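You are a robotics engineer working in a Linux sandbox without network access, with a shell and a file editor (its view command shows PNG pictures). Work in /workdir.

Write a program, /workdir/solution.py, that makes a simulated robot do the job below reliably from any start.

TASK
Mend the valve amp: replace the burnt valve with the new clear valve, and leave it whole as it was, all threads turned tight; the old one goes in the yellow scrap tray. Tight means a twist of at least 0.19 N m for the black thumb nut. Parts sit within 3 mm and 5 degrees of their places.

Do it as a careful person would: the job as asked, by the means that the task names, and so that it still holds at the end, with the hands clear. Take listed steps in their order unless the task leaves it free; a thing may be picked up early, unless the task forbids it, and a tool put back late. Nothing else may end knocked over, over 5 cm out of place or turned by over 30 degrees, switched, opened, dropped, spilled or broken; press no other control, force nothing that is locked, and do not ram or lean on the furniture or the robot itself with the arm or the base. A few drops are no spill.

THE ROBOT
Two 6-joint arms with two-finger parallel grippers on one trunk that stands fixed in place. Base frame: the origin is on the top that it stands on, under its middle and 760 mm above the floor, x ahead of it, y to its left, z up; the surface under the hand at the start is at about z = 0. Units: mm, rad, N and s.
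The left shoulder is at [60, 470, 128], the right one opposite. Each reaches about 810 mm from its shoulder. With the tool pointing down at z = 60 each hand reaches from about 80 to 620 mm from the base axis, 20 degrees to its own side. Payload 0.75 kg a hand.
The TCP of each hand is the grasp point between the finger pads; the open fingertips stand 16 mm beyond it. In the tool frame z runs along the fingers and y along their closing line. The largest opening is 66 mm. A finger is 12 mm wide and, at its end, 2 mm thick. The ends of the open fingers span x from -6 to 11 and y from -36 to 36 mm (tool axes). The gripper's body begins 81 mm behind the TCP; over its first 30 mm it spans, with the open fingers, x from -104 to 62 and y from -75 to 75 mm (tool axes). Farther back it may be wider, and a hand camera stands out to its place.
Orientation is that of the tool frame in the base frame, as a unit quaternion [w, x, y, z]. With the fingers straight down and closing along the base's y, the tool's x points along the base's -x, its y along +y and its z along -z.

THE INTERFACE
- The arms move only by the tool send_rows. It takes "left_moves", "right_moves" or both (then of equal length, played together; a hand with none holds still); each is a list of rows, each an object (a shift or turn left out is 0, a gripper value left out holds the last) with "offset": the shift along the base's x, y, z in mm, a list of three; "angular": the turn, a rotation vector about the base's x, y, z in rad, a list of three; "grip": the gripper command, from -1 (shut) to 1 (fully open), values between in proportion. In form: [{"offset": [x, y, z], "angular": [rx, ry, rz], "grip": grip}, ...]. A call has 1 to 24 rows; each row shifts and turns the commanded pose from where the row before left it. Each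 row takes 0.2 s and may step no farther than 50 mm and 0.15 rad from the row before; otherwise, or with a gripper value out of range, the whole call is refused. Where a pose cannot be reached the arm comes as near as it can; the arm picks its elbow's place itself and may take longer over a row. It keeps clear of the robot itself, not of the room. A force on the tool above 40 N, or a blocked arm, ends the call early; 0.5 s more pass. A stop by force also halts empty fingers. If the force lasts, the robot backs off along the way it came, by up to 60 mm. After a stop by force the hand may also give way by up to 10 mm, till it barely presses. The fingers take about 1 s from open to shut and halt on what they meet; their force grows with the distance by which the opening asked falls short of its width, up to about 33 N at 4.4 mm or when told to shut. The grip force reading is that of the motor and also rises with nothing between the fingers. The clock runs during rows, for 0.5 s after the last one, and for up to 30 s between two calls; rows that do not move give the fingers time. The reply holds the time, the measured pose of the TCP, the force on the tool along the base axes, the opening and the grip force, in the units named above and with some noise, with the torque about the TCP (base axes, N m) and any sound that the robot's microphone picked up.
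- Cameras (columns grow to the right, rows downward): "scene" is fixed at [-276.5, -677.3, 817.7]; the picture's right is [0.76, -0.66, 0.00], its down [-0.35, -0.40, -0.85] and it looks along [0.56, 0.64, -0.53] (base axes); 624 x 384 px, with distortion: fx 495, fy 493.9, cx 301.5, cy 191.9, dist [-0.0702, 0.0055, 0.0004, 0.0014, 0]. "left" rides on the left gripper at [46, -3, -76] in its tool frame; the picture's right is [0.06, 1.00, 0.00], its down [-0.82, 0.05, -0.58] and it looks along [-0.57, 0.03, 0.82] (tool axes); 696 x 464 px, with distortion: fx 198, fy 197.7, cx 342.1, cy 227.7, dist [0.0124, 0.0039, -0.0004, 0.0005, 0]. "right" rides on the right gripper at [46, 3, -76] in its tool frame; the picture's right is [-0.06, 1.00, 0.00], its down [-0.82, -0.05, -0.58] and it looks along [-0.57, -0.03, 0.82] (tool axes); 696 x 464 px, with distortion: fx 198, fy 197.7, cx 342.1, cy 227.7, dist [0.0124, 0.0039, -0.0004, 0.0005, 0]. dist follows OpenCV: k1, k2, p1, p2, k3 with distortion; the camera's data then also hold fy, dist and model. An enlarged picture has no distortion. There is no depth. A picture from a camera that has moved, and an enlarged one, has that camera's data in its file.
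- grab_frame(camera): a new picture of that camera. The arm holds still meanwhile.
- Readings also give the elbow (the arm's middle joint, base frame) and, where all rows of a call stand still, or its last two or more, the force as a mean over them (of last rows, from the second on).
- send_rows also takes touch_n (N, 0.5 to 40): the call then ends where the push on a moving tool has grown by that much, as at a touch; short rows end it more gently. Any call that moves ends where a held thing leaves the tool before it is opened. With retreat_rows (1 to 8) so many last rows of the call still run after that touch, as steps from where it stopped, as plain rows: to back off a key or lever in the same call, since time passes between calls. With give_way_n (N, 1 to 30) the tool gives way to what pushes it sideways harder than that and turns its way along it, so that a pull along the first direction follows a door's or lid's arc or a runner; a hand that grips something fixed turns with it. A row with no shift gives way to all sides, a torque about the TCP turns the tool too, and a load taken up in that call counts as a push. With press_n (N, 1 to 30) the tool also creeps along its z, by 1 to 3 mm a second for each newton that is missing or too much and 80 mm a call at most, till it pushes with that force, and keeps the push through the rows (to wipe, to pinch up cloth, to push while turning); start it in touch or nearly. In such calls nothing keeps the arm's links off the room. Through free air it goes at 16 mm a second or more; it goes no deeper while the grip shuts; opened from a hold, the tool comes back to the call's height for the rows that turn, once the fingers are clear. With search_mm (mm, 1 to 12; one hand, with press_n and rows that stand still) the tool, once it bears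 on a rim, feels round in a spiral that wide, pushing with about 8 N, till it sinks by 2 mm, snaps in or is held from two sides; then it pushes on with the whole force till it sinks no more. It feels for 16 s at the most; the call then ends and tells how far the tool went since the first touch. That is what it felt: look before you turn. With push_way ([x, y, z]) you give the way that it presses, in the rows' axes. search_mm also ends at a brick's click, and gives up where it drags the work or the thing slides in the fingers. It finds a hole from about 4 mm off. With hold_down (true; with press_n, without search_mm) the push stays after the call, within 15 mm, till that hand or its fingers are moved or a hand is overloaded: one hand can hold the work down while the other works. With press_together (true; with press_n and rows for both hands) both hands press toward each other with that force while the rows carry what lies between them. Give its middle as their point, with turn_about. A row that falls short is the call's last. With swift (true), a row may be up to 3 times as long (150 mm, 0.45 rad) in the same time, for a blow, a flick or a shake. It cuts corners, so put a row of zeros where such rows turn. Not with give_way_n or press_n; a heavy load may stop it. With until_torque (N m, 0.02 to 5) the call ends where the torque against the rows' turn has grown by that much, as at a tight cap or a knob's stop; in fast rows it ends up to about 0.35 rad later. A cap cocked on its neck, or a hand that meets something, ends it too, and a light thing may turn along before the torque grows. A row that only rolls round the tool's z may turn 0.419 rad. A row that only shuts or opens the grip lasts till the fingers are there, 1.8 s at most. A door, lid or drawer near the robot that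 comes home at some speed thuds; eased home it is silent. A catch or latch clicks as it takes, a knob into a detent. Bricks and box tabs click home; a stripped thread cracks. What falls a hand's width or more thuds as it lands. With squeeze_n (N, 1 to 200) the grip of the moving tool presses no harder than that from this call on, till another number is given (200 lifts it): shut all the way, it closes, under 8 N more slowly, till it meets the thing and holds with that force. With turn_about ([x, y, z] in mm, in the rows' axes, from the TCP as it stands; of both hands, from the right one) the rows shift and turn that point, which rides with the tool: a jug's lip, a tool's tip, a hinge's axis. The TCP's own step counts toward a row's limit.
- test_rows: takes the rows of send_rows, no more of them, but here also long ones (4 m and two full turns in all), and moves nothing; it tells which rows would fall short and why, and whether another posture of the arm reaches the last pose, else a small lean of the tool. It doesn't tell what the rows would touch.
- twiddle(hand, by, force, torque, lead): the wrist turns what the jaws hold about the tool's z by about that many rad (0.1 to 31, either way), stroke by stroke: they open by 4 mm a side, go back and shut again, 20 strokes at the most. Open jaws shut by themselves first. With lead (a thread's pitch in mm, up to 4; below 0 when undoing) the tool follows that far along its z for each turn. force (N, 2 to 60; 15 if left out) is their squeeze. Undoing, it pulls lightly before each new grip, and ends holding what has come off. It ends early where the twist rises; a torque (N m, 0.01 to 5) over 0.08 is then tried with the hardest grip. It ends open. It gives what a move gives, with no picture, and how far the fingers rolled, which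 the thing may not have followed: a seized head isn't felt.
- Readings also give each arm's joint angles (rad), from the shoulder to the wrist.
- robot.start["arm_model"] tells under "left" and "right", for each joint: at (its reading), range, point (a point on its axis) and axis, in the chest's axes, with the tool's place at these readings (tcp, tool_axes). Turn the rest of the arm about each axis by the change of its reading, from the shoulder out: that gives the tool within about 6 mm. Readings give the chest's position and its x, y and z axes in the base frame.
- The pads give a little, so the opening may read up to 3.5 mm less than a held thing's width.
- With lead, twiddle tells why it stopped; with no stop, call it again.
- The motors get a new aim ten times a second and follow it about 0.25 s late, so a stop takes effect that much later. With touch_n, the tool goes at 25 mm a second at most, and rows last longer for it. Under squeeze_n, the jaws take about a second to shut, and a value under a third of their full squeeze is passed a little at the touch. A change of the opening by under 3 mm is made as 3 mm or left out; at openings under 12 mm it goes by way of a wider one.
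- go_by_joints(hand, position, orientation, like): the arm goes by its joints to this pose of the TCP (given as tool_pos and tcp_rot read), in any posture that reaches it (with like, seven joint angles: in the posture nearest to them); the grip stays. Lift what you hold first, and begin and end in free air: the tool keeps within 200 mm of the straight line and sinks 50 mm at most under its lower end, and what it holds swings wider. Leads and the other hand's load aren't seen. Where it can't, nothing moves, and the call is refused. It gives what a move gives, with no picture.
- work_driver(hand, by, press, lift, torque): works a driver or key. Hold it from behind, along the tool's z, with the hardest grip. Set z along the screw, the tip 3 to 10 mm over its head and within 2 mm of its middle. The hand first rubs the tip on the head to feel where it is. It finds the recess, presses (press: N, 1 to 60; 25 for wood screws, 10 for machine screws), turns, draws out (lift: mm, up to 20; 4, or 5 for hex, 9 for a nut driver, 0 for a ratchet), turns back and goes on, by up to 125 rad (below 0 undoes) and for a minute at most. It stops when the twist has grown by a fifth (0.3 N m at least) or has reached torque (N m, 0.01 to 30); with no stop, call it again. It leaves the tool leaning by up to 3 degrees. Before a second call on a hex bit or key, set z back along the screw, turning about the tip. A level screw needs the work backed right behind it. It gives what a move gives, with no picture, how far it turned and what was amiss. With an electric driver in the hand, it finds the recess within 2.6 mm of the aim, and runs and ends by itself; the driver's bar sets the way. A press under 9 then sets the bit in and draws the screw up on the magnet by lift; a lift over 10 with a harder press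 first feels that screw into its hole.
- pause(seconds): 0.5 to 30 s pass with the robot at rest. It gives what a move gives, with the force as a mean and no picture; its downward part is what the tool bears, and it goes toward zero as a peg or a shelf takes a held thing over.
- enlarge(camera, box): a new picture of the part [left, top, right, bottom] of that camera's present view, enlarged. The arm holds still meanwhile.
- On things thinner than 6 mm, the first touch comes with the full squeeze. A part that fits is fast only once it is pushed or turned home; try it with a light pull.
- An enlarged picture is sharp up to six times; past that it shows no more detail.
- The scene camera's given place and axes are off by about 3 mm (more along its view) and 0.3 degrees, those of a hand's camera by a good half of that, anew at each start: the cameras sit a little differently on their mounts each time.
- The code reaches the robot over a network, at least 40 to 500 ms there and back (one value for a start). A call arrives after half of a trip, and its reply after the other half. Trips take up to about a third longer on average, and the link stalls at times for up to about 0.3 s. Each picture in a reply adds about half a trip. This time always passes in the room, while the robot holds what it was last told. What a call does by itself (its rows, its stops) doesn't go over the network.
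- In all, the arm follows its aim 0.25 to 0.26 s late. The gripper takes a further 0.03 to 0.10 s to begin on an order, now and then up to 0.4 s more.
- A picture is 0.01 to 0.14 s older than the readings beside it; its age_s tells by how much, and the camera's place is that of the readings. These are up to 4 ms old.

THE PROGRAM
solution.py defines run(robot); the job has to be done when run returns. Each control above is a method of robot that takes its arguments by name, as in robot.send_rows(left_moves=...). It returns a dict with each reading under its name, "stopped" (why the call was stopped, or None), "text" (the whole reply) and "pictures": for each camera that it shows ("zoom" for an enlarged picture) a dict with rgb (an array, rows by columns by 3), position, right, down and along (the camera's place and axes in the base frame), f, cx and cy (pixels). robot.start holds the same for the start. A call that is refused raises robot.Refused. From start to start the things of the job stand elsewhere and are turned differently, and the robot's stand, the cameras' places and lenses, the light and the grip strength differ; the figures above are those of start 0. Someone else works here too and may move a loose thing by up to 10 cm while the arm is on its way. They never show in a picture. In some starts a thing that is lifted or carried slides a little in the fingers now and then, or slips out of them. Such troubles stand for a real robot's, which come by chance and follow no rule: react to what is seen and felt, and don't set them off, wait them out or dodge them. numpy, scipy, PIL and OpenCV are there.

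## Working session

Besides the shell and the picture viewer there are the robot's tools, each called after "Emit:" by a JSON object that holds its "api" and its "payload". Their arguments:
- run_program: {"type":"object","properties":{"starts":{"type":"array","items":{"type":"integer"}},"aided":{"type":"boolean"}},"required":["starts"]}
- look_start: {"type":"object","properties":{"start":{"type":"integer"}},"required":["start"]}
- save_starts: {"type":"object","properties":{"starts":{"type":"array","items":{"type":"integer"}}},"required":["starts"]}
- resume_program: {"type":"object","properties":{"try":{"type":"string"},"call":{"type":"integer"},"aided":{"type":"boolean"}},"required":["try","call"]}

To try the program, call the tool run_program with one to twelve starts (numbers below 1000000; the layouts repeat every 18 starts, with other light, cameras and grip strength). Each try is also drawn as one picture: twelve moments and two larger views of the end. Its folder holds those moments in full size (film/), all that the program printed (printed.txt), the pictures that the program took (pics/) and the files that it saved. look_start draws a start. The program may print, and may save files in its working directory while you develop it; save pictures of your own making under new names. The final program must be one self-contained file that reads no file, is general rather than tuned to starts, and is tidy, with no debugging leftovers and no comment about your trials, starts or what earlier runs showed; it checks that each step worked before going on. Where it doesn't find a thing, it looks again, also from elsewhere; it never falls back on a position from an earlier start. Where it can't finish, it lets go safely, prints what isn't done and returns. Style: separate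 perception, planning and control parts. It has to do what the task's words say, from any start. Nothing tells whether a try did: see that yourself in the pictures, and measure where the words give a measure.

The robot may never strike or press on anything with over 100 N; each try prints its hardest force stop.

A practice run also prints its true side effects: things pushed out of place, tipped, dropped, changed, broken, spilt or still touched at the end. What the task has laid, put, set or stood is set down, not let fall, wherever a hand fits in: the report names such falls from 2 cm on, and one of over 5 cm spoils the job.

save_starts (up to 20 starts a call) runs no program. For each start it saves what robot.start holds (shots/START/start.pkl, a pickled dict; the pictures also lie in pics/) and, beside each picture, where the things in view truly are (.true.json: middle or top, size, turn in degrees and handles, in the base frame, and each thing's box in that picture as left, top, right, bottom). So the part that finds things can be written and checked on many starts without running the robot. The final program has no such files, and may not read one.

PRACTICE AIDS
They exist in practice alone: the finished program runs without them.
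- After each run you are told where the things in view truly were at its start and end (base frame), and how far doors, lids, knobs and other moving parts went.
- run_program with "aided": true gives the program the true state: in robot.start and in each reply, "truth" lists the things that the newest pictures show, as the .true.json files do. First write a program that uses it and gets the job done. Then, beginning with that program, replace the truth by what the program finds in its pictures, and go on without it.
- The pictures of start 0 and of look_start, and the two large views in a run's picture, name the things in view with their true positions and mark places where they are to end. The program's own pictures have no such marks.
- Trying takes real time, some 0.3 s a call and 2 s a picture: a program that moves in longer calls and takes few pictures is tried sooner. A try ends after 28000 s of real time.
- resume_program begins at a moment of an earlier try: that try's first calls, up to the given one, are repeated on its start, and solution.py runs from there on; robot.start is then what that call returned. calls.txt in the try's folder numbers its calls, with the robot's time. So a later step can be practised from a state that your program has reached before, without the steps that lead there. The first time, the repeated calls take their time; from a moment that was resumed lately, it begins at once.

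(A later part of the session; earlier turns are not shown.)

```bash
cd /workdir && head -c 29000 src/p6_job.py
```

```text
class Worker:
    """The skills of the arm that does the job: looking, searching, carrying, picking, placing and inserting."""

    NUDGES = [(0, 0), (0, 0), (0.4, 1.1), (-1.1, 0.4), (-0.4, -1.1), (1.1, -0.4),
              (-1.7, 1.7), (-1.7, -1.7), (1.7, -1.7), (1.7, 1.7)]

    def __init__(self, robot, side):
        self.arm = Arm(robot, side)
        self.bench = self.arm.bench
        self.planner = Planner(self.bench)

    def check_hold(self):
        body = self.bench.held
        if body and self.arm.opening < HOLDS[body.kind].width - 8:
            self.bench.lose(body)
            raise Trouble(f"the {body.name} has left the fingers")

    def look(self, closely_at=None):
        """Updates the bench from a new picture, and from an enlarged one of the given part if that is small."""
        self.check_hold()
        fit = self.bench.update(self.arm.picture())
        count, share = fit.agreement(self.bench.amp)
        if count > 50 and share < 0.3:
            raise Trouble("the amp is not where it should be")
        if closely_at not in (None, self.bench.guard):
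            middle = apply(self.bench.pose(closely_at), closely_at.solids[0].points.mean(0))
            fit = self.bench.update(self.arm.close_up(middle))
        return fit

    def expect(self, body, fit, share=0.55):
        """Gives a part up for lost unless the fit shows it, or else a second and close look."""
        if not fit.shows(body, share) and not self.look(body).shows(body, share):
            self.bench.lose(body)
            raise Trouble(f"the {body.name} is not where it should be")

    def spot(self, body):
        """Looks for a lost part in the present view, closely at each likely place."""
        bench, picture = self.bench, self.look().picture
        if body is bench.tray:
            return bench.find_tray(picture)
        zoom = SIGNS[body.kind].zoom
        return bench.recall(body, self.arm.close_up(bench.middle(body), zoom)) or any(
            bench.recognise(body, patch, self.arm.close_up((bench.pose(bench.board) @ patch)[:3, 3], zoom))
            for patch in bench.patches(body, picture))

    def search(self, body):
        """Looks for a part, if it is lost, from one view after another. True once its place is known."""
        if body.located or self.spot(body):
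            return True
        for view in self.planner.search_views(body):
            self.travel(view)
            if self.spot(body):
                return True
        return False

    def locate(self, body):
        if not self.search(body):
            raise Trouble(f"the {body.name} is nowhere to be seen")

    def go(self, *corners):
        self.arm.follow(self.planner.way(self.arm.pose, *corners))
        self.check_hold()

    def travel(self, goal):
        """Goes up, across and down to the goal."""
        arm, planner = self.arm, self.planner
        end = planner.over(goal)
        wrist = planner.joints(planner.within_reach(end))[5]
        if abs(wrist - arm.joints[5]) > 1:
            self.go(planner.over(arm.pose))
            arm.roll_to(wrist, step=0.2 if self.bench.held is self.bench.guard else 0.41)
        self.go(planner.over(arm.pose), end, goal)

    def retreat(self):
        """Lets go of all but a carried part, and rises into free air from whatever state a trouble has left."""
        arm = self.arm
        with suppress(Trouble):
            self.check_hold()
        if arm.shut and not self.bench.held:
            arm.grip(arm.opening + 16)
        arm.rise(max(self.planner.transit_height() - arm.pose[2, 3], 0))
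        arm.sync()
        self.check_hold()

    def reach(self, body, *goals):
        """Brings the fingers to a part that is to go to these poses."""
        self.locate(body)
        arm, hold, grip = self.arm, self.planner.hold(body), self.planner.grip(body, *goals)
        if grip is None:
            self.bench.lose(body)
            raise Trouble(f"the hand can't get at the {body.name}")
        self.travel(raised(self.bench.pose(body) @ grip, hold.hover))
        arm.grip(hold.opening)
        self.bench.loosen(body, spread(0.3, 0))
        self.expect(body, self.look(body))
        arm.glide(raised(self.bench.pose(body) @ grip, hold.hover - 17), 8)
        arm.glide(self.bench.pose(body) @ grip, 6)
        self.expect(body, self.look(), 0.35)
        arm.settle(self.bench.pose(body) @ grip, 0.7)

    def clasp(self, body, squeeze):
        self.arm.grip(0, squeeze_n=squeeze)
        if abs(self.arm.opening - HOLDS[body.kind].width) > 4.5:
            self.bench.lose(body)
            raise Trouble(f"the fingers did not shut on the {body.name}")

    def pick(self, body, *goals):
        self.reach(body, *goals)
        self.clasp(body, HOLDS[body.kind].squeeze)
        self.bench.take(body)

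    def lift(self, height):
        """Draws the held part straight up out of its place, and sees that it came along."""
        arm, body, start = self.arm, self.bench.held, self.arm.pose
        arm.glide(raised(start, height), 3, free=False)
        arm.glide(raised(arm.pose, 20), 10)
        if not self.look().shows(body, 0.4):
            arm.glide(start, 5, free=False)
            self.bench.lose(body)
            raise Trouble(f"the {body.name} did not come along")

    def topple(self, nut):
        """Tips over a nut that stands on its rim."""
        self.reach(nut)
        way = self.bench.middle(nut) - apply(self.arm.pose, FINGER_REACH * UP)
        self.arm.glide(shift(*1.3 * way[:2]) @ self.arm.pose, 3, free=False)
        self.bench.lose(nut)
        self.go(self.planner.over(self.arm.pose))
        self.arm.grip(66)

    def obtain(self, body, height, *goals):
        """Picks a part up from wherever it is, unless the hand has it already."""
        self.locate(body)
        if body is not self.bench.held:
            if body.kind == "nut" and self.bench.lies(body):
                self.topple(body)
            self.pick(body, *goals)
            self.lift(height)

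    def straighten(self, body, most):
        """Sets the held part down in a roomy place and takes it anew, if it is more aslant in the hand than this."""
        if tilt_of(self.bench.pose(body, self.bench.hand)) > most:
            self.park()
            self.obtain(body, 10)

    def release(self, support, seat, doubt):
        """Lets go of the held part, which now has this pose on a support, and looks at it from above."""
        arm, body = self.arm, self.bench.held
        hold = HOLDS[body.kind]
        arm.relax()
        arm.grip(hold.opening)
        self.bench.put(body, support, seat, doubt)
        arm.glide(raised(arm.pose, hold.hover), 8)
        self.expect(body, self.look(body))

    def set_down(self, seat):
        """Sets the held part down at this seat on the board."""
        arm, bench, body = self.arm, self.bench, self.bench.held
        self.travel(self.planner.carrying(body, bench.board, raised(seat, 35)))
        self.look()
        arm.glide(self.planner.carrying(body, bench.board, raised(seat, 6)), 8)
        arm.glide(self.planner.carrying(body, bench.board, raised(seat, -2)), 2, free=False)
        self.check_hold()
        rest = bench.pose(body, bench.board)
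        if rest[2, 3] > seat[2, 3] + 5:
            raise Trouble(f"the {body.name} did not get down")
        self.release(bench.board, frame(seat[:3, :3], (*rest[:2, 3], seat[2, 3])),
                     spread(3, 3, 4) if bench.lies(body) else spread(1.5, 0.1, 0.1, 1.5 * (body is bench.guard)))

    def park(self):
        self.set_down(self.planner.parking(self.bench.held))

    def put_aside(self, body, height):
        self.obtain(body, height)
        self.park()

    def hover_to_lay(self, place):
        self.travel(raised(self.planner.laying(self.bench.held, place)[0], 50))
        return self.look().picture

    def lay(self, place):
        """Lays the valve that the hand holds upright over a place down flat on it, and backs away."""
        arm, valve = self.arm, self.bench.held
        poses = self.planner.laying(valve, place)
        arm.glide(raised(poses[0], 8), 10)
        arm.grip(0, squeeze_n=8)
        self.check_hold()
        arm.follow([raised(poses[0], 4), raised(poses[0], 1)] + [raised(pose, -2) for pose in poses], free=False)
        arm.grip(VALVE_HOLD.opening)
        self.bench.put(valve, None, frame(None, place), spread(0, 0))
        self.bench.lose(valve)
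        self.go(arm.pose @ shift(z=-50), raised(poses[0], 70))

    def insert(self, seat, depth, proof=lambda: True):
        """Slides the held part down to a seat on the amp, which it enters this far above it.

        It tries again a little to the side as long as the part isn't seen there, or fails the proof.
        """
        arm, bench, body = self.arm, self.bench, self.bench.held

        def aim(height, nudge=(0, 0)):
            return self.planner.carrying(body, bench.amp, shift(*nudge, height) @ seat)

        self.travel(aim(depth + 25))
        self.look(body)
        for nudge in self.NUDGES:
            arm.glide(aim(depth + 6, nudge), 6)
            self.look(body)
            tip = apply(bench.pose(body, bench.hand), (0, 0, -HOLDS[body.kind].depth))
            arm.settle(aim(depth, nudge), 0.35, tip, above=4)
            arm.sink(bench.offset(body, seat)[1] - depth + 5)
            if depth > 5 and bench.offset(body, seat)[1] < depth - 2:
                arm.glide(aim(-2), 1.5, free=False)
            self.look()
            beside, height, turn = bench.offset(body, seat)
            if beside < 3 and height < depth / 2 and turn < 3 * DEG and proof():
                return
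            arm.glide(raised(arm.pose, depth + 12 - height), 3, free=False)
        raise Trouble(f"the {body.name} does not go into its place")

    def let_go(self):
        """Sets down what the hand holds, on a free place if it can, else right below; then takes the hand away."""
        arm, bench = self.arm, self.bench
        with suppress(Trouble):
            self.retreat()
            if bench.held and bench.held.kind == "valve" and not bench.lies(bench.held):
                place = apply(bench.pose(bench.board), self.planner.parking(bench.held)[:3, 3] * (1, 1, 0))
                self.hover_to_lay(place)
                self.lay(place)
            elif bench.held:
                self.park()
        with suppress(Trouble):
            if bench.held:
                arm.rise(-arm.pose[2, 3], touch_n=5)
                bench.lose(bench.held)
            self.retreat()


# ======================================================================================
# The job
# ======================================================================================

class Job(Worker):
    """The steps of the repair. Each one checks its own result, and can be taken up again after a trouble."""

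    ATTEMPTS = 5
    TIGHT = 0.19
    LEAD = THREAD_PITCH / (2 * np.pi)

    def __init__(self, robot):
        pictures = [Picture(robot.start["pictures"][camera]) for camera in ("scene", "left", "right")]
        self.mats = by_score([mat for picture in pictures for mat in find_mats(picture, picture.pose)])
        super().__init__(robot, "right" if self.mats and self.mats[0][1, 3] < 0 else "left")
        self.burnt, self.socket, self.loose = None, None, set()

    def steps(self):
        return [("find the amp and the tray", self.prepare),
                ("take off the first thumb nut", lambda: self.remove_nut(0)),
                ("take off the second thumb nut", lambda: self.remove_nut(1)),
                ("take off the guard", lambda: self.put_aside(self.bench.guard, 20)),
                ("tell which valve is burnt", self.inspect),
                ("pull and scrap the burnt valve", lambda: self.remove(self.burnt, self.socket, self.pull_valve)),
                ("plug in the new valve", self.fit_valve),
                ("gather what has fallen", self.gather),
                ("put the guard back", self.fit_guard),
                ("screw the first thumb nut tight", lambda: self.fit_nut(0)),
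                ("screw the second thumb nut tight", lambda: self.fit_nut(1)),
                ("take the hand away", self.withdraw)]

    def attempt(self, step):
        """Does a step; after a trouble it backs off, takes a new look at the board and tries again."""
        for count in range(self.ATTEMPTS):
            try:
                if count:
                    self.retreat()
                    self.survey()
                step()
                return True
            except Trouble as trouble:
                print(f"Trouble: {trouble}.")
        return False

    def survey(self):
        """Makes sure where the board and the amp are, from as many views as it takes."""
        arm, bench, planner = self.arm, self.bench, self.planner
        if not bench.held:
            arm.grip(66)
        mats = [bench.pose(bench.board)] if bench.amp.located else self.mats[:2]
        views = [view for mat in mats for view in planner.overviews(mat)] + list(planner.sweep())
        for view in views:
            self.travel(view)
            picture = arm.picture()
            if bench.discover(picture):
                return
            for closer in [view for mat in bench.mats(picture)[:1] for view in planner.overviews(mat)][:1]:
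                self.travel(closer)
                if bench.discover(arm.picture()):
                    return
        raise Trouble("the amp is not to be seen")

    def prepare(self):
        if not self.bench.amp.located:
            self.arm.sync()
            self.survey()
        self.locate(self.bench.tray)

    def remove(self, body, seat, undo):
        """Takes a part off its seat on the amp and stows it. One that falls out of sight or reach is left for later."""
        if body in self.loose and not self.search(body):
            return
        self.locate(body)
        if self.bench.sits(body, seat):
            undo()
        self.loose.add(body)
        if body is self.bench.held or self.planner.grip(body) is not None:
            self.stow(body)

    def stow(self, body):
        if body is self.burnt:
            self.scrap()
        else:
            self.put_aside(body, 10)
        self.loose.remove(body)

    def gather(self):
        for body in list(self.loose):
            self.stow(body)

    def nut_seat(self, index, height=0.0):
        return shift(*STUDS[index], GUARD_HEIGHT + height)

    def nut_height(self, index):
        return np.clip(self.bench.offset(self.bench.nuts[index], self.nut_seat(index))[1], 0, THREAD_LENGTH)

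    def regrip(self, nut, wrist, squeeze):
        """Opens, rolls the wrist to this angle, and shuts on the nut again, in line with its stud."""
        arm, bench = self.arm, self.bench
        arm.grip(NUT_HOLD.opening + 10)
        arm.roll_to(wrist)
        self.expect(nut, self.look(), 0.45)
        arm.settle(bench.pose(nut) @ pointing_down((0, 0, NUT_HOLD.height), yaw_of(bench.pose(bench.hand, nut))), 0.9)
        arm.relax()
        self.clasp(nut, squeeze)

    def turn_nut(self, index, angle, step=0.41, **options):
        """Turns the gripped nut, positive to tighten, and follows it along the thread. Gives the angle turned."""
        arm, before = self.arm, self.arm.joints[5]
        whole = arm.roll(angle, step, **options)
        turned = before - arm.joints[5]
        height = np.clip(self.nut_height(index) - turned * self.LEAD, 0, THREAD_LENGTH)
        self.bench.put(self.bench.nuts[index], self.bench.amp, self.nut_seat(index, height), spread(0.1, 0.3))
        if not whole:
            raise Trouble("a thumb nut does not turn freely")
        return turned

    def comes_off(self, nut):
        """Pulls lightly at the gripped nut, and takes it along if it follows."""
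        arm, bench, start = self.arm, self.bench, self.arm.pose
        bench.take(nut)
        arm.glide(raised(start, 6), 2, free=False)
        if arm.pose[2, 3] > start[2, 3] + 3:
            self.loose.add(nut)
            self.lift(10)
            return True
        bench.put(nut, *bench.taken_from, spread(0.1, 0.3))
        arm.bear(start, 0)
        return False

    def unscrew(self, index):
        """Turns a nut off its stud, till it comes along with the hand."""
        arm, nut = self.arm, self.bench.nuts[index]
        self.reach(nut)
        left = (THREAD_LENGTH - self.nut_height(index)) / self.LEAD
        if left < 2 * np.pi:
            self.clasp(nut, NUT_HOLD.squeeze)
            if self.comes_off(nut):
                return
        for stroke in range(14):
            self.regrip(nut, -arm.WRIST_RANGE, NUT_HOLD.squeeze if stroke else 200)
            if not stroke:
                left += self.turn_nut(index, -0.5, 0.05)
            left += self.turn_nut(index, arm.joints[5] - arm.WRIST_RANGE)
            if left < 0 and self.comes_off(nut):
                return
        raise Trouble("a thumb nut does not come off")

    def remove_nut(self, index):
        self.remove(self.bench.nuts[index], self.nut_seat(index), lambda: self.unscrew(index))

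    def inspect(self):
        """Tells the burnt valve by its dull top."""
        arm, bench = self.arm, self.bench
        amp = bench.pose(bench.amp)
        tops = [apply(amp, (GUARD_AT[0] + x, 0, SOCKET_HEIGHT + VALVE_HEIGHT)) for x in (0, -30, 20)]
        for view in self.planner.views(tops, tops[0][2] + 70, amp, 18 * DEG):
            self.travel(view)
            self.look()
            gloss = [bench.gloss(arm.close_up(apply(bench.pose(valve), 45 * UP), 4), valve) for valve in bench.valves]
            if min(gloss) < 0.6 * max(gloss):
                index = int(np.argmin(gloss))
                self.burnt, self.socket = bench.valves[index], shift(*SOCKETS[index], SOCKET_HEIGHT)
                self.burnt.name = "burnt valve"
                return
        raise Trouble("neither valve looks burnt")

    def pull_valve(self):
        arm, bench, valve = self.arm, self.bench, self.burnt
        self.pick(valve)
        line, free = arm.pose, CONTACT_LENGTH - bench.offset(valve, self.socket)[1]
        for force in range(8, 65, 4):
            pulled = arm.bear(line, -force)
            self.check_hold()
            if arm.pose[2, 3] > line[2, 3] + max(free, 0) + 2:
                bench.loosen(valve, spread(3, 3, 5))
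                arm.glide(raised(line, max(arm.pose[2, 3] - line[2, 3], PIN_LENGTH) + 4), 3, free=False)
                return self.lift(5)
            if not pulled:
                break
        arm.relax()
        bench.lose(valve)
        raise Trouble("the burnt valve does not come out")

    def scrap(self):
        bench, planner, valve, tray = self.bench, self.planner, self.burnt, self.bench.tray
        self.locate(valve)
        if bench.in_tray(valve):
            return
        self.obtain(valve, 15)
        for view in planner.views([bench.pose(tray)[:3, 3]], 200):
            self.travel(view)
        bench.lose(tray)
        self.locate(tray)
        if bench.lies(valve):
            flat = bench.pose(tray, bench.board) @ shift(z=TRAY_FLOOR) @ planner.rest(valve)
            self.set_down(planner.seat(valve, bench.board, flat))
            return
        if bench.tray_floor(self.hover_to_lay(apply(bench.pose(tray), TRAY_FLOOR * UP)))[0] < 0.7:
            bench.lose(tray)
            raise Trouble("the tray is not where it should be")
        self.lay(apply(bench.pose(tray), TRAY_FLOOR * UP))
        if bench.tray_floor(self.look().picture)[1] < 0.05:
            raise Trouble("the burnt valve does not show in the tray")

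    def stand_up(self, valve):
        """Stands a fallen valve in its block again, so that it can be taken from above."""
        bench = self.bench
        self.obtain(valve, 10)
        self.straighten(valve, 60 * DEG)
        seat = self.planner.seat(valve, bench.amp, bench.pose(bench.board, bench.amp) @ shift(*BLOCK_AT, BLOCK_HEIGHT))
        self.insert(seat, PIN_LENGTH)
        self.release(bench.board, bench.pose(valve, bench.board), spread(1.0, 1.0, 2.0))

    def press_home(self):
        """Pushes the held valve into the socket, harder and harder till it snaps. True if it went in."""
        arm, bench, valve = self.arm, self.bench, self.bench.held
        seat = self.socket @ upright((0, 0, 0), yaw_of(bench.pose(valve, bench.amp)))
        line, start = self.planner.carrying(valve, bench.amp, seat), arm.pose[2, 3]
        for force in range(12, 65, 4):
            if not arm.bear(line, force) or arm.push > 33:
                break
            if arm.heard("snap"):
                arm.bear(line, force - 4)
                break
        arm.bear(line, 0)
        return arm.pose[2, 3] < start - CONTACT_LENGTH / 2

    def fit_valve(self):
        bench, valve = self.bench, self.bench.spare
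        self.locate(valve)
        if tilt_of(bench.pose(valve, bench.hand if valve is bench.held else None)) > 30 * DEG:
            self.stand_up(valve)
        if bench.sits(valve, self.socket, CONTACT_LENGTH + 1):
            self.pick(valve)
            self.press_home()
        else:
            self.obtain(valve, 15, bench.pose(bench.amp) @ self.socket)
            self.insert(raised(self.socket, CONTACT_LENGTH), PIN_LENGTH - CONTACT_LENGTH, self.press_home)
        self.look()
        self.release(bench.amp, bench.pose(valve, bench.amp), spread(0.5, 1.0, 1.0))
        beside, height, turn = bench.offset(valve, self.socket)
        if beside > 2 or height > 2 or turn > 4 * DEG:
            raise Trouble("the new valve is not home")

    def fit_guard(self):
        bench, guard = self.bench, self.bench.guard
        seat = shift(*GUARD_AT, GUARD_HEIGHT)
        self.obtain(guard, 15 if guard.parent is bench.amp else 5)
        seat = self.planner.seat(guard, bench.amp, seat)
        self.insert(seat, STUD_HEIGHT - GUARD_HEIGHT + GUARD_PLATE)
        self.release(bench.amp, bench.pose(guard, bench.amp), spread(1.0, 1.0, 0.5, 0.5))
        beside, height, turn = bench.offset(guard, seat)
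        if beside > 2.5 or height > 2 or turn > 2 * DEG:
            raise Trouble("the guard does not lie on its posts")
        bench.put(guard, bench.amp, seat, spread(0.7, 0.05, 0.05, 0.4))

    def fit_nut(self, index):
        arm, bench, nut = self.arm, self.bench, self.bench.nuts[index]
        self.locate(nut)
        if bench.sits(nut, self.nut_seat(index)):
            self.reach(nut)
            left = self.nut_height(index) / self.LEAD - 4.0
        else:
            seat = self.nut_seat(index, THREAD_LENGTH)
            self.obtain(nut, 5)
            self.straighten(nut, 8 * DEG)
            self.insert(self.planner.seat(nut, bench.amp, seat), STUD_HEIGHT - seat[2, 3])
            arm.relax()
            bench.put(nut, bench.amp, seat, spread(0.3, 0.3))
            left = THREAD_LENGTH / self.LEAD - 1.0
        while left > 0.2:
            self.regrip(nut, arm.WRIST_RANGE, NUT_HOLD.squeeze)
            left -= self.turn_nut(index, min(left, arm.joints[5] + arm.WRIST_RANGE), until_torque=0.3)
        twist = self.tighten(index)
        arm.grip(NUT_HOLD.opening)
        arm.glide(raised(arm.pose, NUT_HOLD.hover), 8)
        bench.loosen(nut, spread(0, 1))
        self.expect(nut, self.look(nut))
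        if self.nut_height(index) > 1.5:
            raise Trouble("a thumb nut is stuck above the guard")
        print(f"Thumb nut {index + 1} is tight at {twist:.2f} N m.")

    def tighten(self, index):
        """Turns a nut on in small steps till it is well over tight. Gives its twist, beyond the wrist's friction."""
        arm, twists = self.arm, []
        for _ in range(4):
            self.regrip(self.bench.nuts[index], 2.0, 200)
            while arm.joints[5] > -2.0:
                friction = min(np.median(twists[:6]), 0.2) if twists else 0.2
                recent = np.array(twists[-4:] or [0.0]) - friction
                if recent[-1] > 1.75 * self.TIGHT or recent.min() > 1.25 * self.TIGHT:
                    return recent[-1]
                self.turn_nut(index, 0.07 if recent[-1] > 0.08 else 0.15)
                twists.append(arm.twist)
        raise Trouble("a thumb nut does not get tight")

    def withdraw(self):
        self.go(raised(self.arm.pose, max(330 - self.arm.pose[2, 3], 0)))


def run(robot):
    job = Job(robot)
    steps = job.steps()
    for number, (_, step) in enumerate(steps):
        if not job.attempt(step):
            job.let_go()
            print("Not done: " + "; ".join(name for name, _ in steps[number:]) + ".")
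            return
    print("The amp is mended.")
```

```bash
cd /workdir && tail -c +29001 src/p6_job.py; cat dev/l3.sh dev/l2.sh
```

```text
#!/bin/bash
# l3.sh RUN : very compact log
bash /workdir/dev/l2.sh $1 400 | sed 's/ \(board\|amp\|v0\|v1\):[0-9]*\/[0-9.]*//g; s/ t [0-9.]* p/ p/; s/ op / /; s/sag \[.*//' | grep -v "^- \(travel\|spot\|regrip\)\|bear \|turned\|^ offset" | cut -c1-${2:-200}
#!/bin/bash
# l2.sh RUN : compact log
bash /workdir/dev/lg.sh $1 900 | sed 's/corr \[[^]]*\]//; s/ T \[[^]]*\]//; s/ | \[[-0-9 ]*\]//; s/\/ T \(red valve amp\|valve amp leaflet\|steel valve guard \[26\|clear valve \[240.0, 18\)[^/]*//g' | cut -c1-${2:-230}
```

Emit:
{"api": "run_program", "payload": {"starts": [215,218,222,221], "aided": true}}

```text
start 215: the program ran to its end; ended at 661 s after 472 calls; force stops 0; side effects: none; picture: runs/067_start215/film.png
truly, at the start (base frame, mm): red valve amp middle [258.0, 150.0, 88.0], turned -90.0 degrees; steel valve guard middle [240.0, 150.0, 146.0], turned -90.0 degrees; clear valve middle [240.0, 186.0, 103.0], turned -90.0 degrees; clear valve middle [220.0, -35.0, 54.0], turned -90.0 degrees; black thumb nut middle [240.0, 242.0, 158.0], turned -90.0 degrees; black thumb nut middle [240.0, 58.0, 158.0], turned -90.0 degrees; burnt valve middle [240.0, 114.0, 103.0], turned -90.0 degrees; amp scrap top [309.0, -82.0, 15.0], turned -90.0 degrees; valve amp leaflet middle [464.0, 356.0, 133.0], turned -90.0 degrees; music box lid middle [268.0, -630.0, 80.0], turned to -0.0 degrees (shut 0.0, open 100.0); coffee mill crank middle [490.0, -383.0, 101.0], turned to 0.0 degrees (shut 0.0, open 360.0); coffee bean jar middle [470.0, -470.0, 50.0], turned -90.0 degrees; music box crank middle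 [280.0, -657.0, 40.0], turned to 0.0 degrees (shut 0.0, open 360.0); music box middle [270.0, -630.0, 38.0], turned -90.0 degrees; coffee pot middle [270.0, -263.0, 45.0], turned 90.0 degrees; soda stand head middle [530.0, 70.0, 385.0], slid to 0.0 (shut 0.0, open 150.0)
truly, at the end (base frame, mm): red valve amp middle [258.0, 150.0, 88.0], turned -90.0 degrees; steel valve guard middle [241.0, 149.0, 145.0], turned -90.0 degrees; clear valve middle [240.0, 186.0, 103.0], turned -90.0 degrees; clear valve middle [240.0, 114.0, 103.0], turned -90.0 degrees; black thumb nut middle [240.0, 242.0, 158.0], turned -148.0 degrees; black thumb nut middle [240.0, 58.0, 158.0], turned -136.0 degrees; burnt valve middle [310.0, -80.0, 31.0], turned 171.0 degrees; amp scrap top [309.0, -83.0, 15.0], turned -90.0 degrees; music box lid middle [268.0, -630.0, 80.0], turned to -0.0 degrees (shut 0.0, open 100.0); coffee mill crank middle [490.0, -383.0, 101.0], turned to 0.0 degrees (shut 0.0, open 360.0); coffee bean jar middle [470.0, -470.0, 50.0], turned -90.0 degrees; repair work board middle [265.0, 150.0, 13.0], turned -90.0 degrees; soda stand head middle [530.0, 70.0, 385.0], slid to 0.0 (shut 0.0, open 150.0); music box crank middle [280.0, -657.0, 40.0], turned to 0.0 degrees (shut 0.0, open 360.0); music box middle [270.0, -630.0, 38.0], turned -90.0 degrees; coffee pot middle [270.0, -263.0, 45.0], turned 90.0 degrees
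truly, parts that move: music box lid turns from 0 (shut) to 100 (open) degrees: -0 at the start, -0 to -0 on the way, -0 at the end; coffee mill crank turns from 0 (shut) to 360 (open) degrees: 0 at the start, 0 to 0 on the way, 0 at the end; music box crank turns from 0 (shut) to 360 (open) degrees: 0 at the start, 0 to 0 on the way, 0 at the end; soda stand head slides from 0 (shut) to 150 (open) mm: 0 at the start, 0 to 0 on the way, 0 at the end; soda siphon stand gas button slides from 0 (shut) to 6 (open) mm: -0 at the start, -0 to -0 on the way, -0 at the end
Thumb nut 1 is tight at 0.39 N m.
Thumb nut 2 is tight at 0.35 N m.
The amp is mended.

start 218: the program ran to its end; ended at 657 s after 499 calls; force stops 0; side effects: none; picture: runs/067_start218/film.png
truly, at the start (base frame, mm): red valve amp middle [258.0, 150.0, 88.0], turned -90.0 degrees; steel valve guard middle [240.0, 150.0, 146.0], turned -90.0 degrees; clear valve middle [240.0, 186.0, 103.0], turned -90.0 degrees; clear valve middle [220.0, -35.0, 54.0], turned -90.0 degrees; black thumb nut middle [240.0, 242.0, 158.0], turned -90.0 degrees; black thumb nut middle [240.0, 58.0, 158.0], turned -90.0 degrees; burnt valve middle [240.0, 114.0, 103.0], turned -90.0 degrees; amp scrap top [309.0, -82.0, 15.0], turned -90.0 degrees; valve amp leaflet middle [464.0, 356.0, 133.0], turned -90.0 degrees; music box lid middle [268.0, -630.0, 80.0], turned to -0.0 degrees (shut 0.0, open 100.0); coffee mill crank middle [490.0, -383.0, 101.0], turned to 0.0 degrees (shut 0.0, open 360.0); coffee bean jar middle [470.0, -470.0, 50.0], turned -90.0 degrees; coffee pot middle [270.0, -263.0, 45.0], turned 90.0 degrees; music box crank middle [280.0, -657.0, 40.0], turned to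 0.0 degrees (shut 0.0, open 360.0); music box middle [270.0, -630.0, 38.0], turned -90.0 degrees; tea glass middle [450.0, -620.0, 43.0], turned 90.0 degrees
truly, at the end (base frame, mm): red valve amp middle [257.0, 151.0, 88.0], turned -90.0 degrees; steel valve guard middle [240.0, 151.0, 145.0], turned -90.0 degrees; clear valve middle [240.0, 187.0, 103.0], turned -90.0 degrees; clear valve middle [239.0, 115.0, 103.0], turned -91.0 degrees; black thumb nut middle [240.0, 243.0, 158.0], turned -166.0 degrees; black thumb nut middle [239.0, 59.0, 158.0], turned -133.0 degrees; burnt valve middle [312.0, -76.0, 31.0], turned 172.0 degrees; amp scrap top [309.0, -82.0, 15.0], turned -90.0 degrees; music box lid middle [268.0, -630.0, 80.0], turned to -0.0 degrees (shut 0.0, open 100.0); coffee mill crank middle [490.0, -383.0, 101.0], turned to 0.0 degrees (shut 0.0, open 360.0); coffee bean jar middle [470.0, -470.0, 50.0], turned -90.0 degrees; repair work board middle [265.0, 150.0, 13.0], turned -90.0 degrees; coffee pot middle [270.0, -263.0, 45.0], turned 90.0 degrees; music box crank middle [280.0, -657.0, 40.0], turned to 0.0 degrees (shut 0.0, open 360.0); music box middle [270.0, -630.0, 38.0], turned -90.0 degrees; soda stand head middle [530.0, 70.0, 385.0], slid to 0.0 (shut 0.0, open 150.0)
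truly, parts that move: music box lid turns from 0 (shut) to 100 (open) degrees: -0 at the start, -0 to -0 on the way, -0 at the end; coffee mill crank turns from 0 (shut) to 360 (open) degrees: 0 at the start, 0 to 0 on the way, 0 at the end; music box crank turns from 0 (shut) to 360 (open) degrees: 0 at the start, 0 to 0 on the way, 0 at the end; soda stand head slides from 0 (shut) to 150 (open) mm: 0 at the start, 0 to 0 on the way, 0 at the end; soda siphon stand gas button slides from 0 (shut) to 6 (open) mm: -0 at the start, -0 to -0 on the way, -0 at the end
Thumb nut 1 is tight at 0.37 N m.
Thumb nut 2 is tight at 0.38 N m.
The amp is mended.

start 222: the program ran to its end; ended at 683 s after 506 calls; force stops 0; side effects: none; picture: runs/067_start222/film.png
truly, at the start (base frame, mm): red valve amp middle [258.0, 150.0, 88.0], turned -90.0 degrees; steel valve guard middle [240.0, 150.0, 146.0], turned -90.0 degrees; clear valve middle [240.0, 186.0, 103.0], turned -90.0 degrees; clear valve middle [220.0, -35.0, 54.0], turned -90.0 degrees; black thumb nut middle [240.0, 242.0, 158.0], turned -90.0 degrees; black thumb nut middle [240.0, 58.0, 158.0], turned -90.0 degrees; burnt valve middle [240.0, 114.0, 103.0], turned -90.0 degrees; amp scrap top [309.0, -82.0, 15.0], turned -90.0 degrees; music box lid middle [268.0, -630.0, 80.0], turned to -0.0 degrees (shut 0.0, open 100.0); coffee mill crank middle [490.0, -383.0, 101.0], turned to 0.0 degrees (shut 0.0, open 360.0); valve amp leaflet middle [464.0, 356.0, 133.0], turned -90.0 degrees; coffee bean jar middle [470.0, -470.0, 50.0], turned -90.0 degrees; music box crank middle [280.0, -657.0, 40.0], turned to 0.0 degrees (shut 0.0, open 360.0); music box middle [270.0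, -630.0, 38.0], turned -90.0 degrees; coffee pot middle [270.0, -263.0, 45.0], turned 90.0 degrees; soda stand head middle [530.0, 70.0, 385.0], slid to 0.0 (shut 0.0, open 150.0)
truly, at the end (base frame, mm): red valve amp middle [258.0, 150.0, 88.0], turned -90.0 degrees; steel valve guard middle [240.0, 151.0, 145.0], turned -90.0 degrees; clear valve middle [240.0, 186.0, 103.0], turned -90.0 degrees; clear valve middle [240.0, 114.0, 103.0], turned -90.0 degrees; black thumb nut middle [240.0, 242.0, 158.0], turned -133.0 degrees; black thumb nut middle [240.0, 58.0, 158.0], turned -135.0 degrees; burnt valve middle [313.0, -80.0, 31.0], turned 172.0 degrees; amp scrap top [309.0, -82.0, 15.0], turned -90.0 degrees; music box lid middle [268.0, -630.0, 80.0], turned to -0.0 degrees (shut 0.0, open 100.0); coffee mill crank middle [490.0, -383.0, 101.0], turned to 0.0 degrees (shut 0.0, open 360.0); coffee bean jar middle [470.0, -470.0, 50.0], turned -90.0 degrees; repair work board middle [265.0, 150.0, 13.0], turned -90.0 degrees; soda stand head middle [530.0, 70.0, 385.0], slid to 0.0 (shut 0.0, open 150.0); music box crank middle [280.0, -657.0, 40.0], turned to 0.0 degrees (shut 0.0, open 360.0); music box middle [270.0, -630.0, 38.0], turned -90.0 degrees; coffee pot middle [270.0, -263.0, 45.0], turned 90.0 degrees
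truly, parts that move: music box lid turns from 0 (shut) to 100 (open) degrees: -0 at the start, -0 to -0 on the way, -0 at the end; coffee mill crank turns from 0 (shut) to 360 (open) degrees: 0 at the start, 0 to 0 on the way, 0 at the end; music box crank turns from 0 (shut) to 360 (open) degrees: 0 at the start, 0 to 0 on the way, 0 at the end; soda stand head slides from 0 (shut) to 150 (open) mm: 0 at the start, 0 to 0 on the way, 0 at the end; soda siphon stand gas button slides from 0 (shut) to 6 (open) mm: -0 at the start, -0 to -0 on the way, -0 at the end
Thumb nut 1 is tight at 0.34 N m.
Thumb nut 2 is tight at 0.37 N m.
The amp is mended.

start 221: the program ran to its end; ended at 620 s after 455 calls; force stops 0; side effects: none; picture: runs/067_start221/film.png
truly, at the start (base frame, mm): red valve amp middle [258.0, 150.0, 88.0], turned -90.0 degrees; steel valve guard middle [240.0, 150.0, 146.0], turned -90.0 degrees; clear valve middle [240.0, 186.0, 103.0], turned -90.0 degrees; clear valve middle [220.0, -35.0, 54.0], turned -90.0 degrees; black thumb nut middle [240.0, 242.0, 158.0], turned -90.0 degrees; black thumb nut middle [240.0, 58.0, 158.0], turned -90.0 degrees; burnt valve middle [240.0, 114.0, 103.0], turned -90.0 degrees; amp scrap top [309.0, -82.0, 15.0], turned -90.0 degrees; valve amp leaflet middle [464.0, 356.0, 133.0], turned -90.0 degrees; music box lid middle [268.0, -630.0, 80.0], turned to -0.0 degrees (shut 0.0, open 100.0); coffee mill crank middle [490.0, -383.0, 101.0], turned to 0.0 degrees (shut 0.0, open 360.0); coffee bean jar middle [470.0, -470.0, 50.0], turned -90.0 degrees; music box crank middle [280.0, -657.0, 40.0], turned to 0.0 degrees (shut 0.0, open 360.0); coffee pot middle [270.0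, -263.0, 45.0], turned 90.0 degrees; music box middle [270.0, -630.0, 38.0], turned -90.0 degrees; tea glass middle [450.0, -620.0, 43.0], turned 90.0 degrees
truly, at the end (base frame, mm): red valve amp middle [258.0, 150.0, 88.0], turned -90.0 degrees; steel valve guard middle [241.0, 150.0, 145.0], turned -90.0 degrees; clear valve middle [240.0, 186.0, 103.0], turned -90.0 degrees; clear valve middle [240.0, 114.0, 103.0], turned -89.0 degrees; black thumb nut middle [240.0, 242.0, 158.0], turned -156.0 degrees; black thumb nut middle [240.0, 58.0, 158.0], turned -144.0 degrees; burnt valve middle [313.0, -77.0, 30.0], turned 172.0 degrees; amp scrap top [309.0, -82.0, 15.0], turned -90.0 degrees; music box lid middle [268.0, -630.0, 80.0], turned to -0.0 degrees (shut 0.0, open 100.0); coffee mill crank middle [490.0, -383.0, 101.0], turned to 0.0 degrees (shut 0.0, open 360.0); coffee bean jar middle [470.0, -470.0, 50.0], turned -90.0 degrees; repair work board middle [265.0, 150.0, 13.0], turned -90.0 degrees; coffee pot middle [270.0, -263.0, 45.0], turned 90.0 degrees; music box crank middle [280.0, -657.0, 40.0], turned to 0.0 degrees (shut 0.0, open 360.0); music box middle [270.0, -630.0, 38.0], turned -90.0 degrees; soda stand head middle [530.0, 70.0, 385.0], slid to 0.0 (shut 0.0, open 150.0)
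truly, parts that move: music box lid turns from 0 (shut) to 100 (open) degrees: -0 at the start, -0 to -0 on the way, -0 at the end; coffee mill crank turns from 0 (shut) to 360 (open) degrees: 0 at the start, 0 to 0 on the way, 0 at the end; music box crank turns from 0 (shut) to 360 (open) degrees: 0 at the start, 0 to 0 on the way, 0 at the end; soda stand head slides from 0 (shut) to 150 (open) mm: 0 at the start, 0 to 0 on the way, 0 at the end; soda siphon stand gas button slides from 0 (shut) to 6 (open) mm: -0 at the start, -0 to -0 on the way, -0 at the end
Thumb nut 1 is tight at 0.34 N m.
Thumb nut 2 is tight at 0.44 N m.
The amp is mended.
```

```bash
cd /workdir && grep -c TROUBLE runs/067_*/log.txt; cp -r src bak/src_v9 && cat src/p*.py > solution.py && python dev/lint.py; wc solution.py
```

```text
runs/067_start215/log.txt:0
runs/067_start218/log.txt:0
runs/067_start221/log.txt:0
runs/067_start222/log.txt:0
2065 lines; long: []
 2065 11189 98721 solution.py
```

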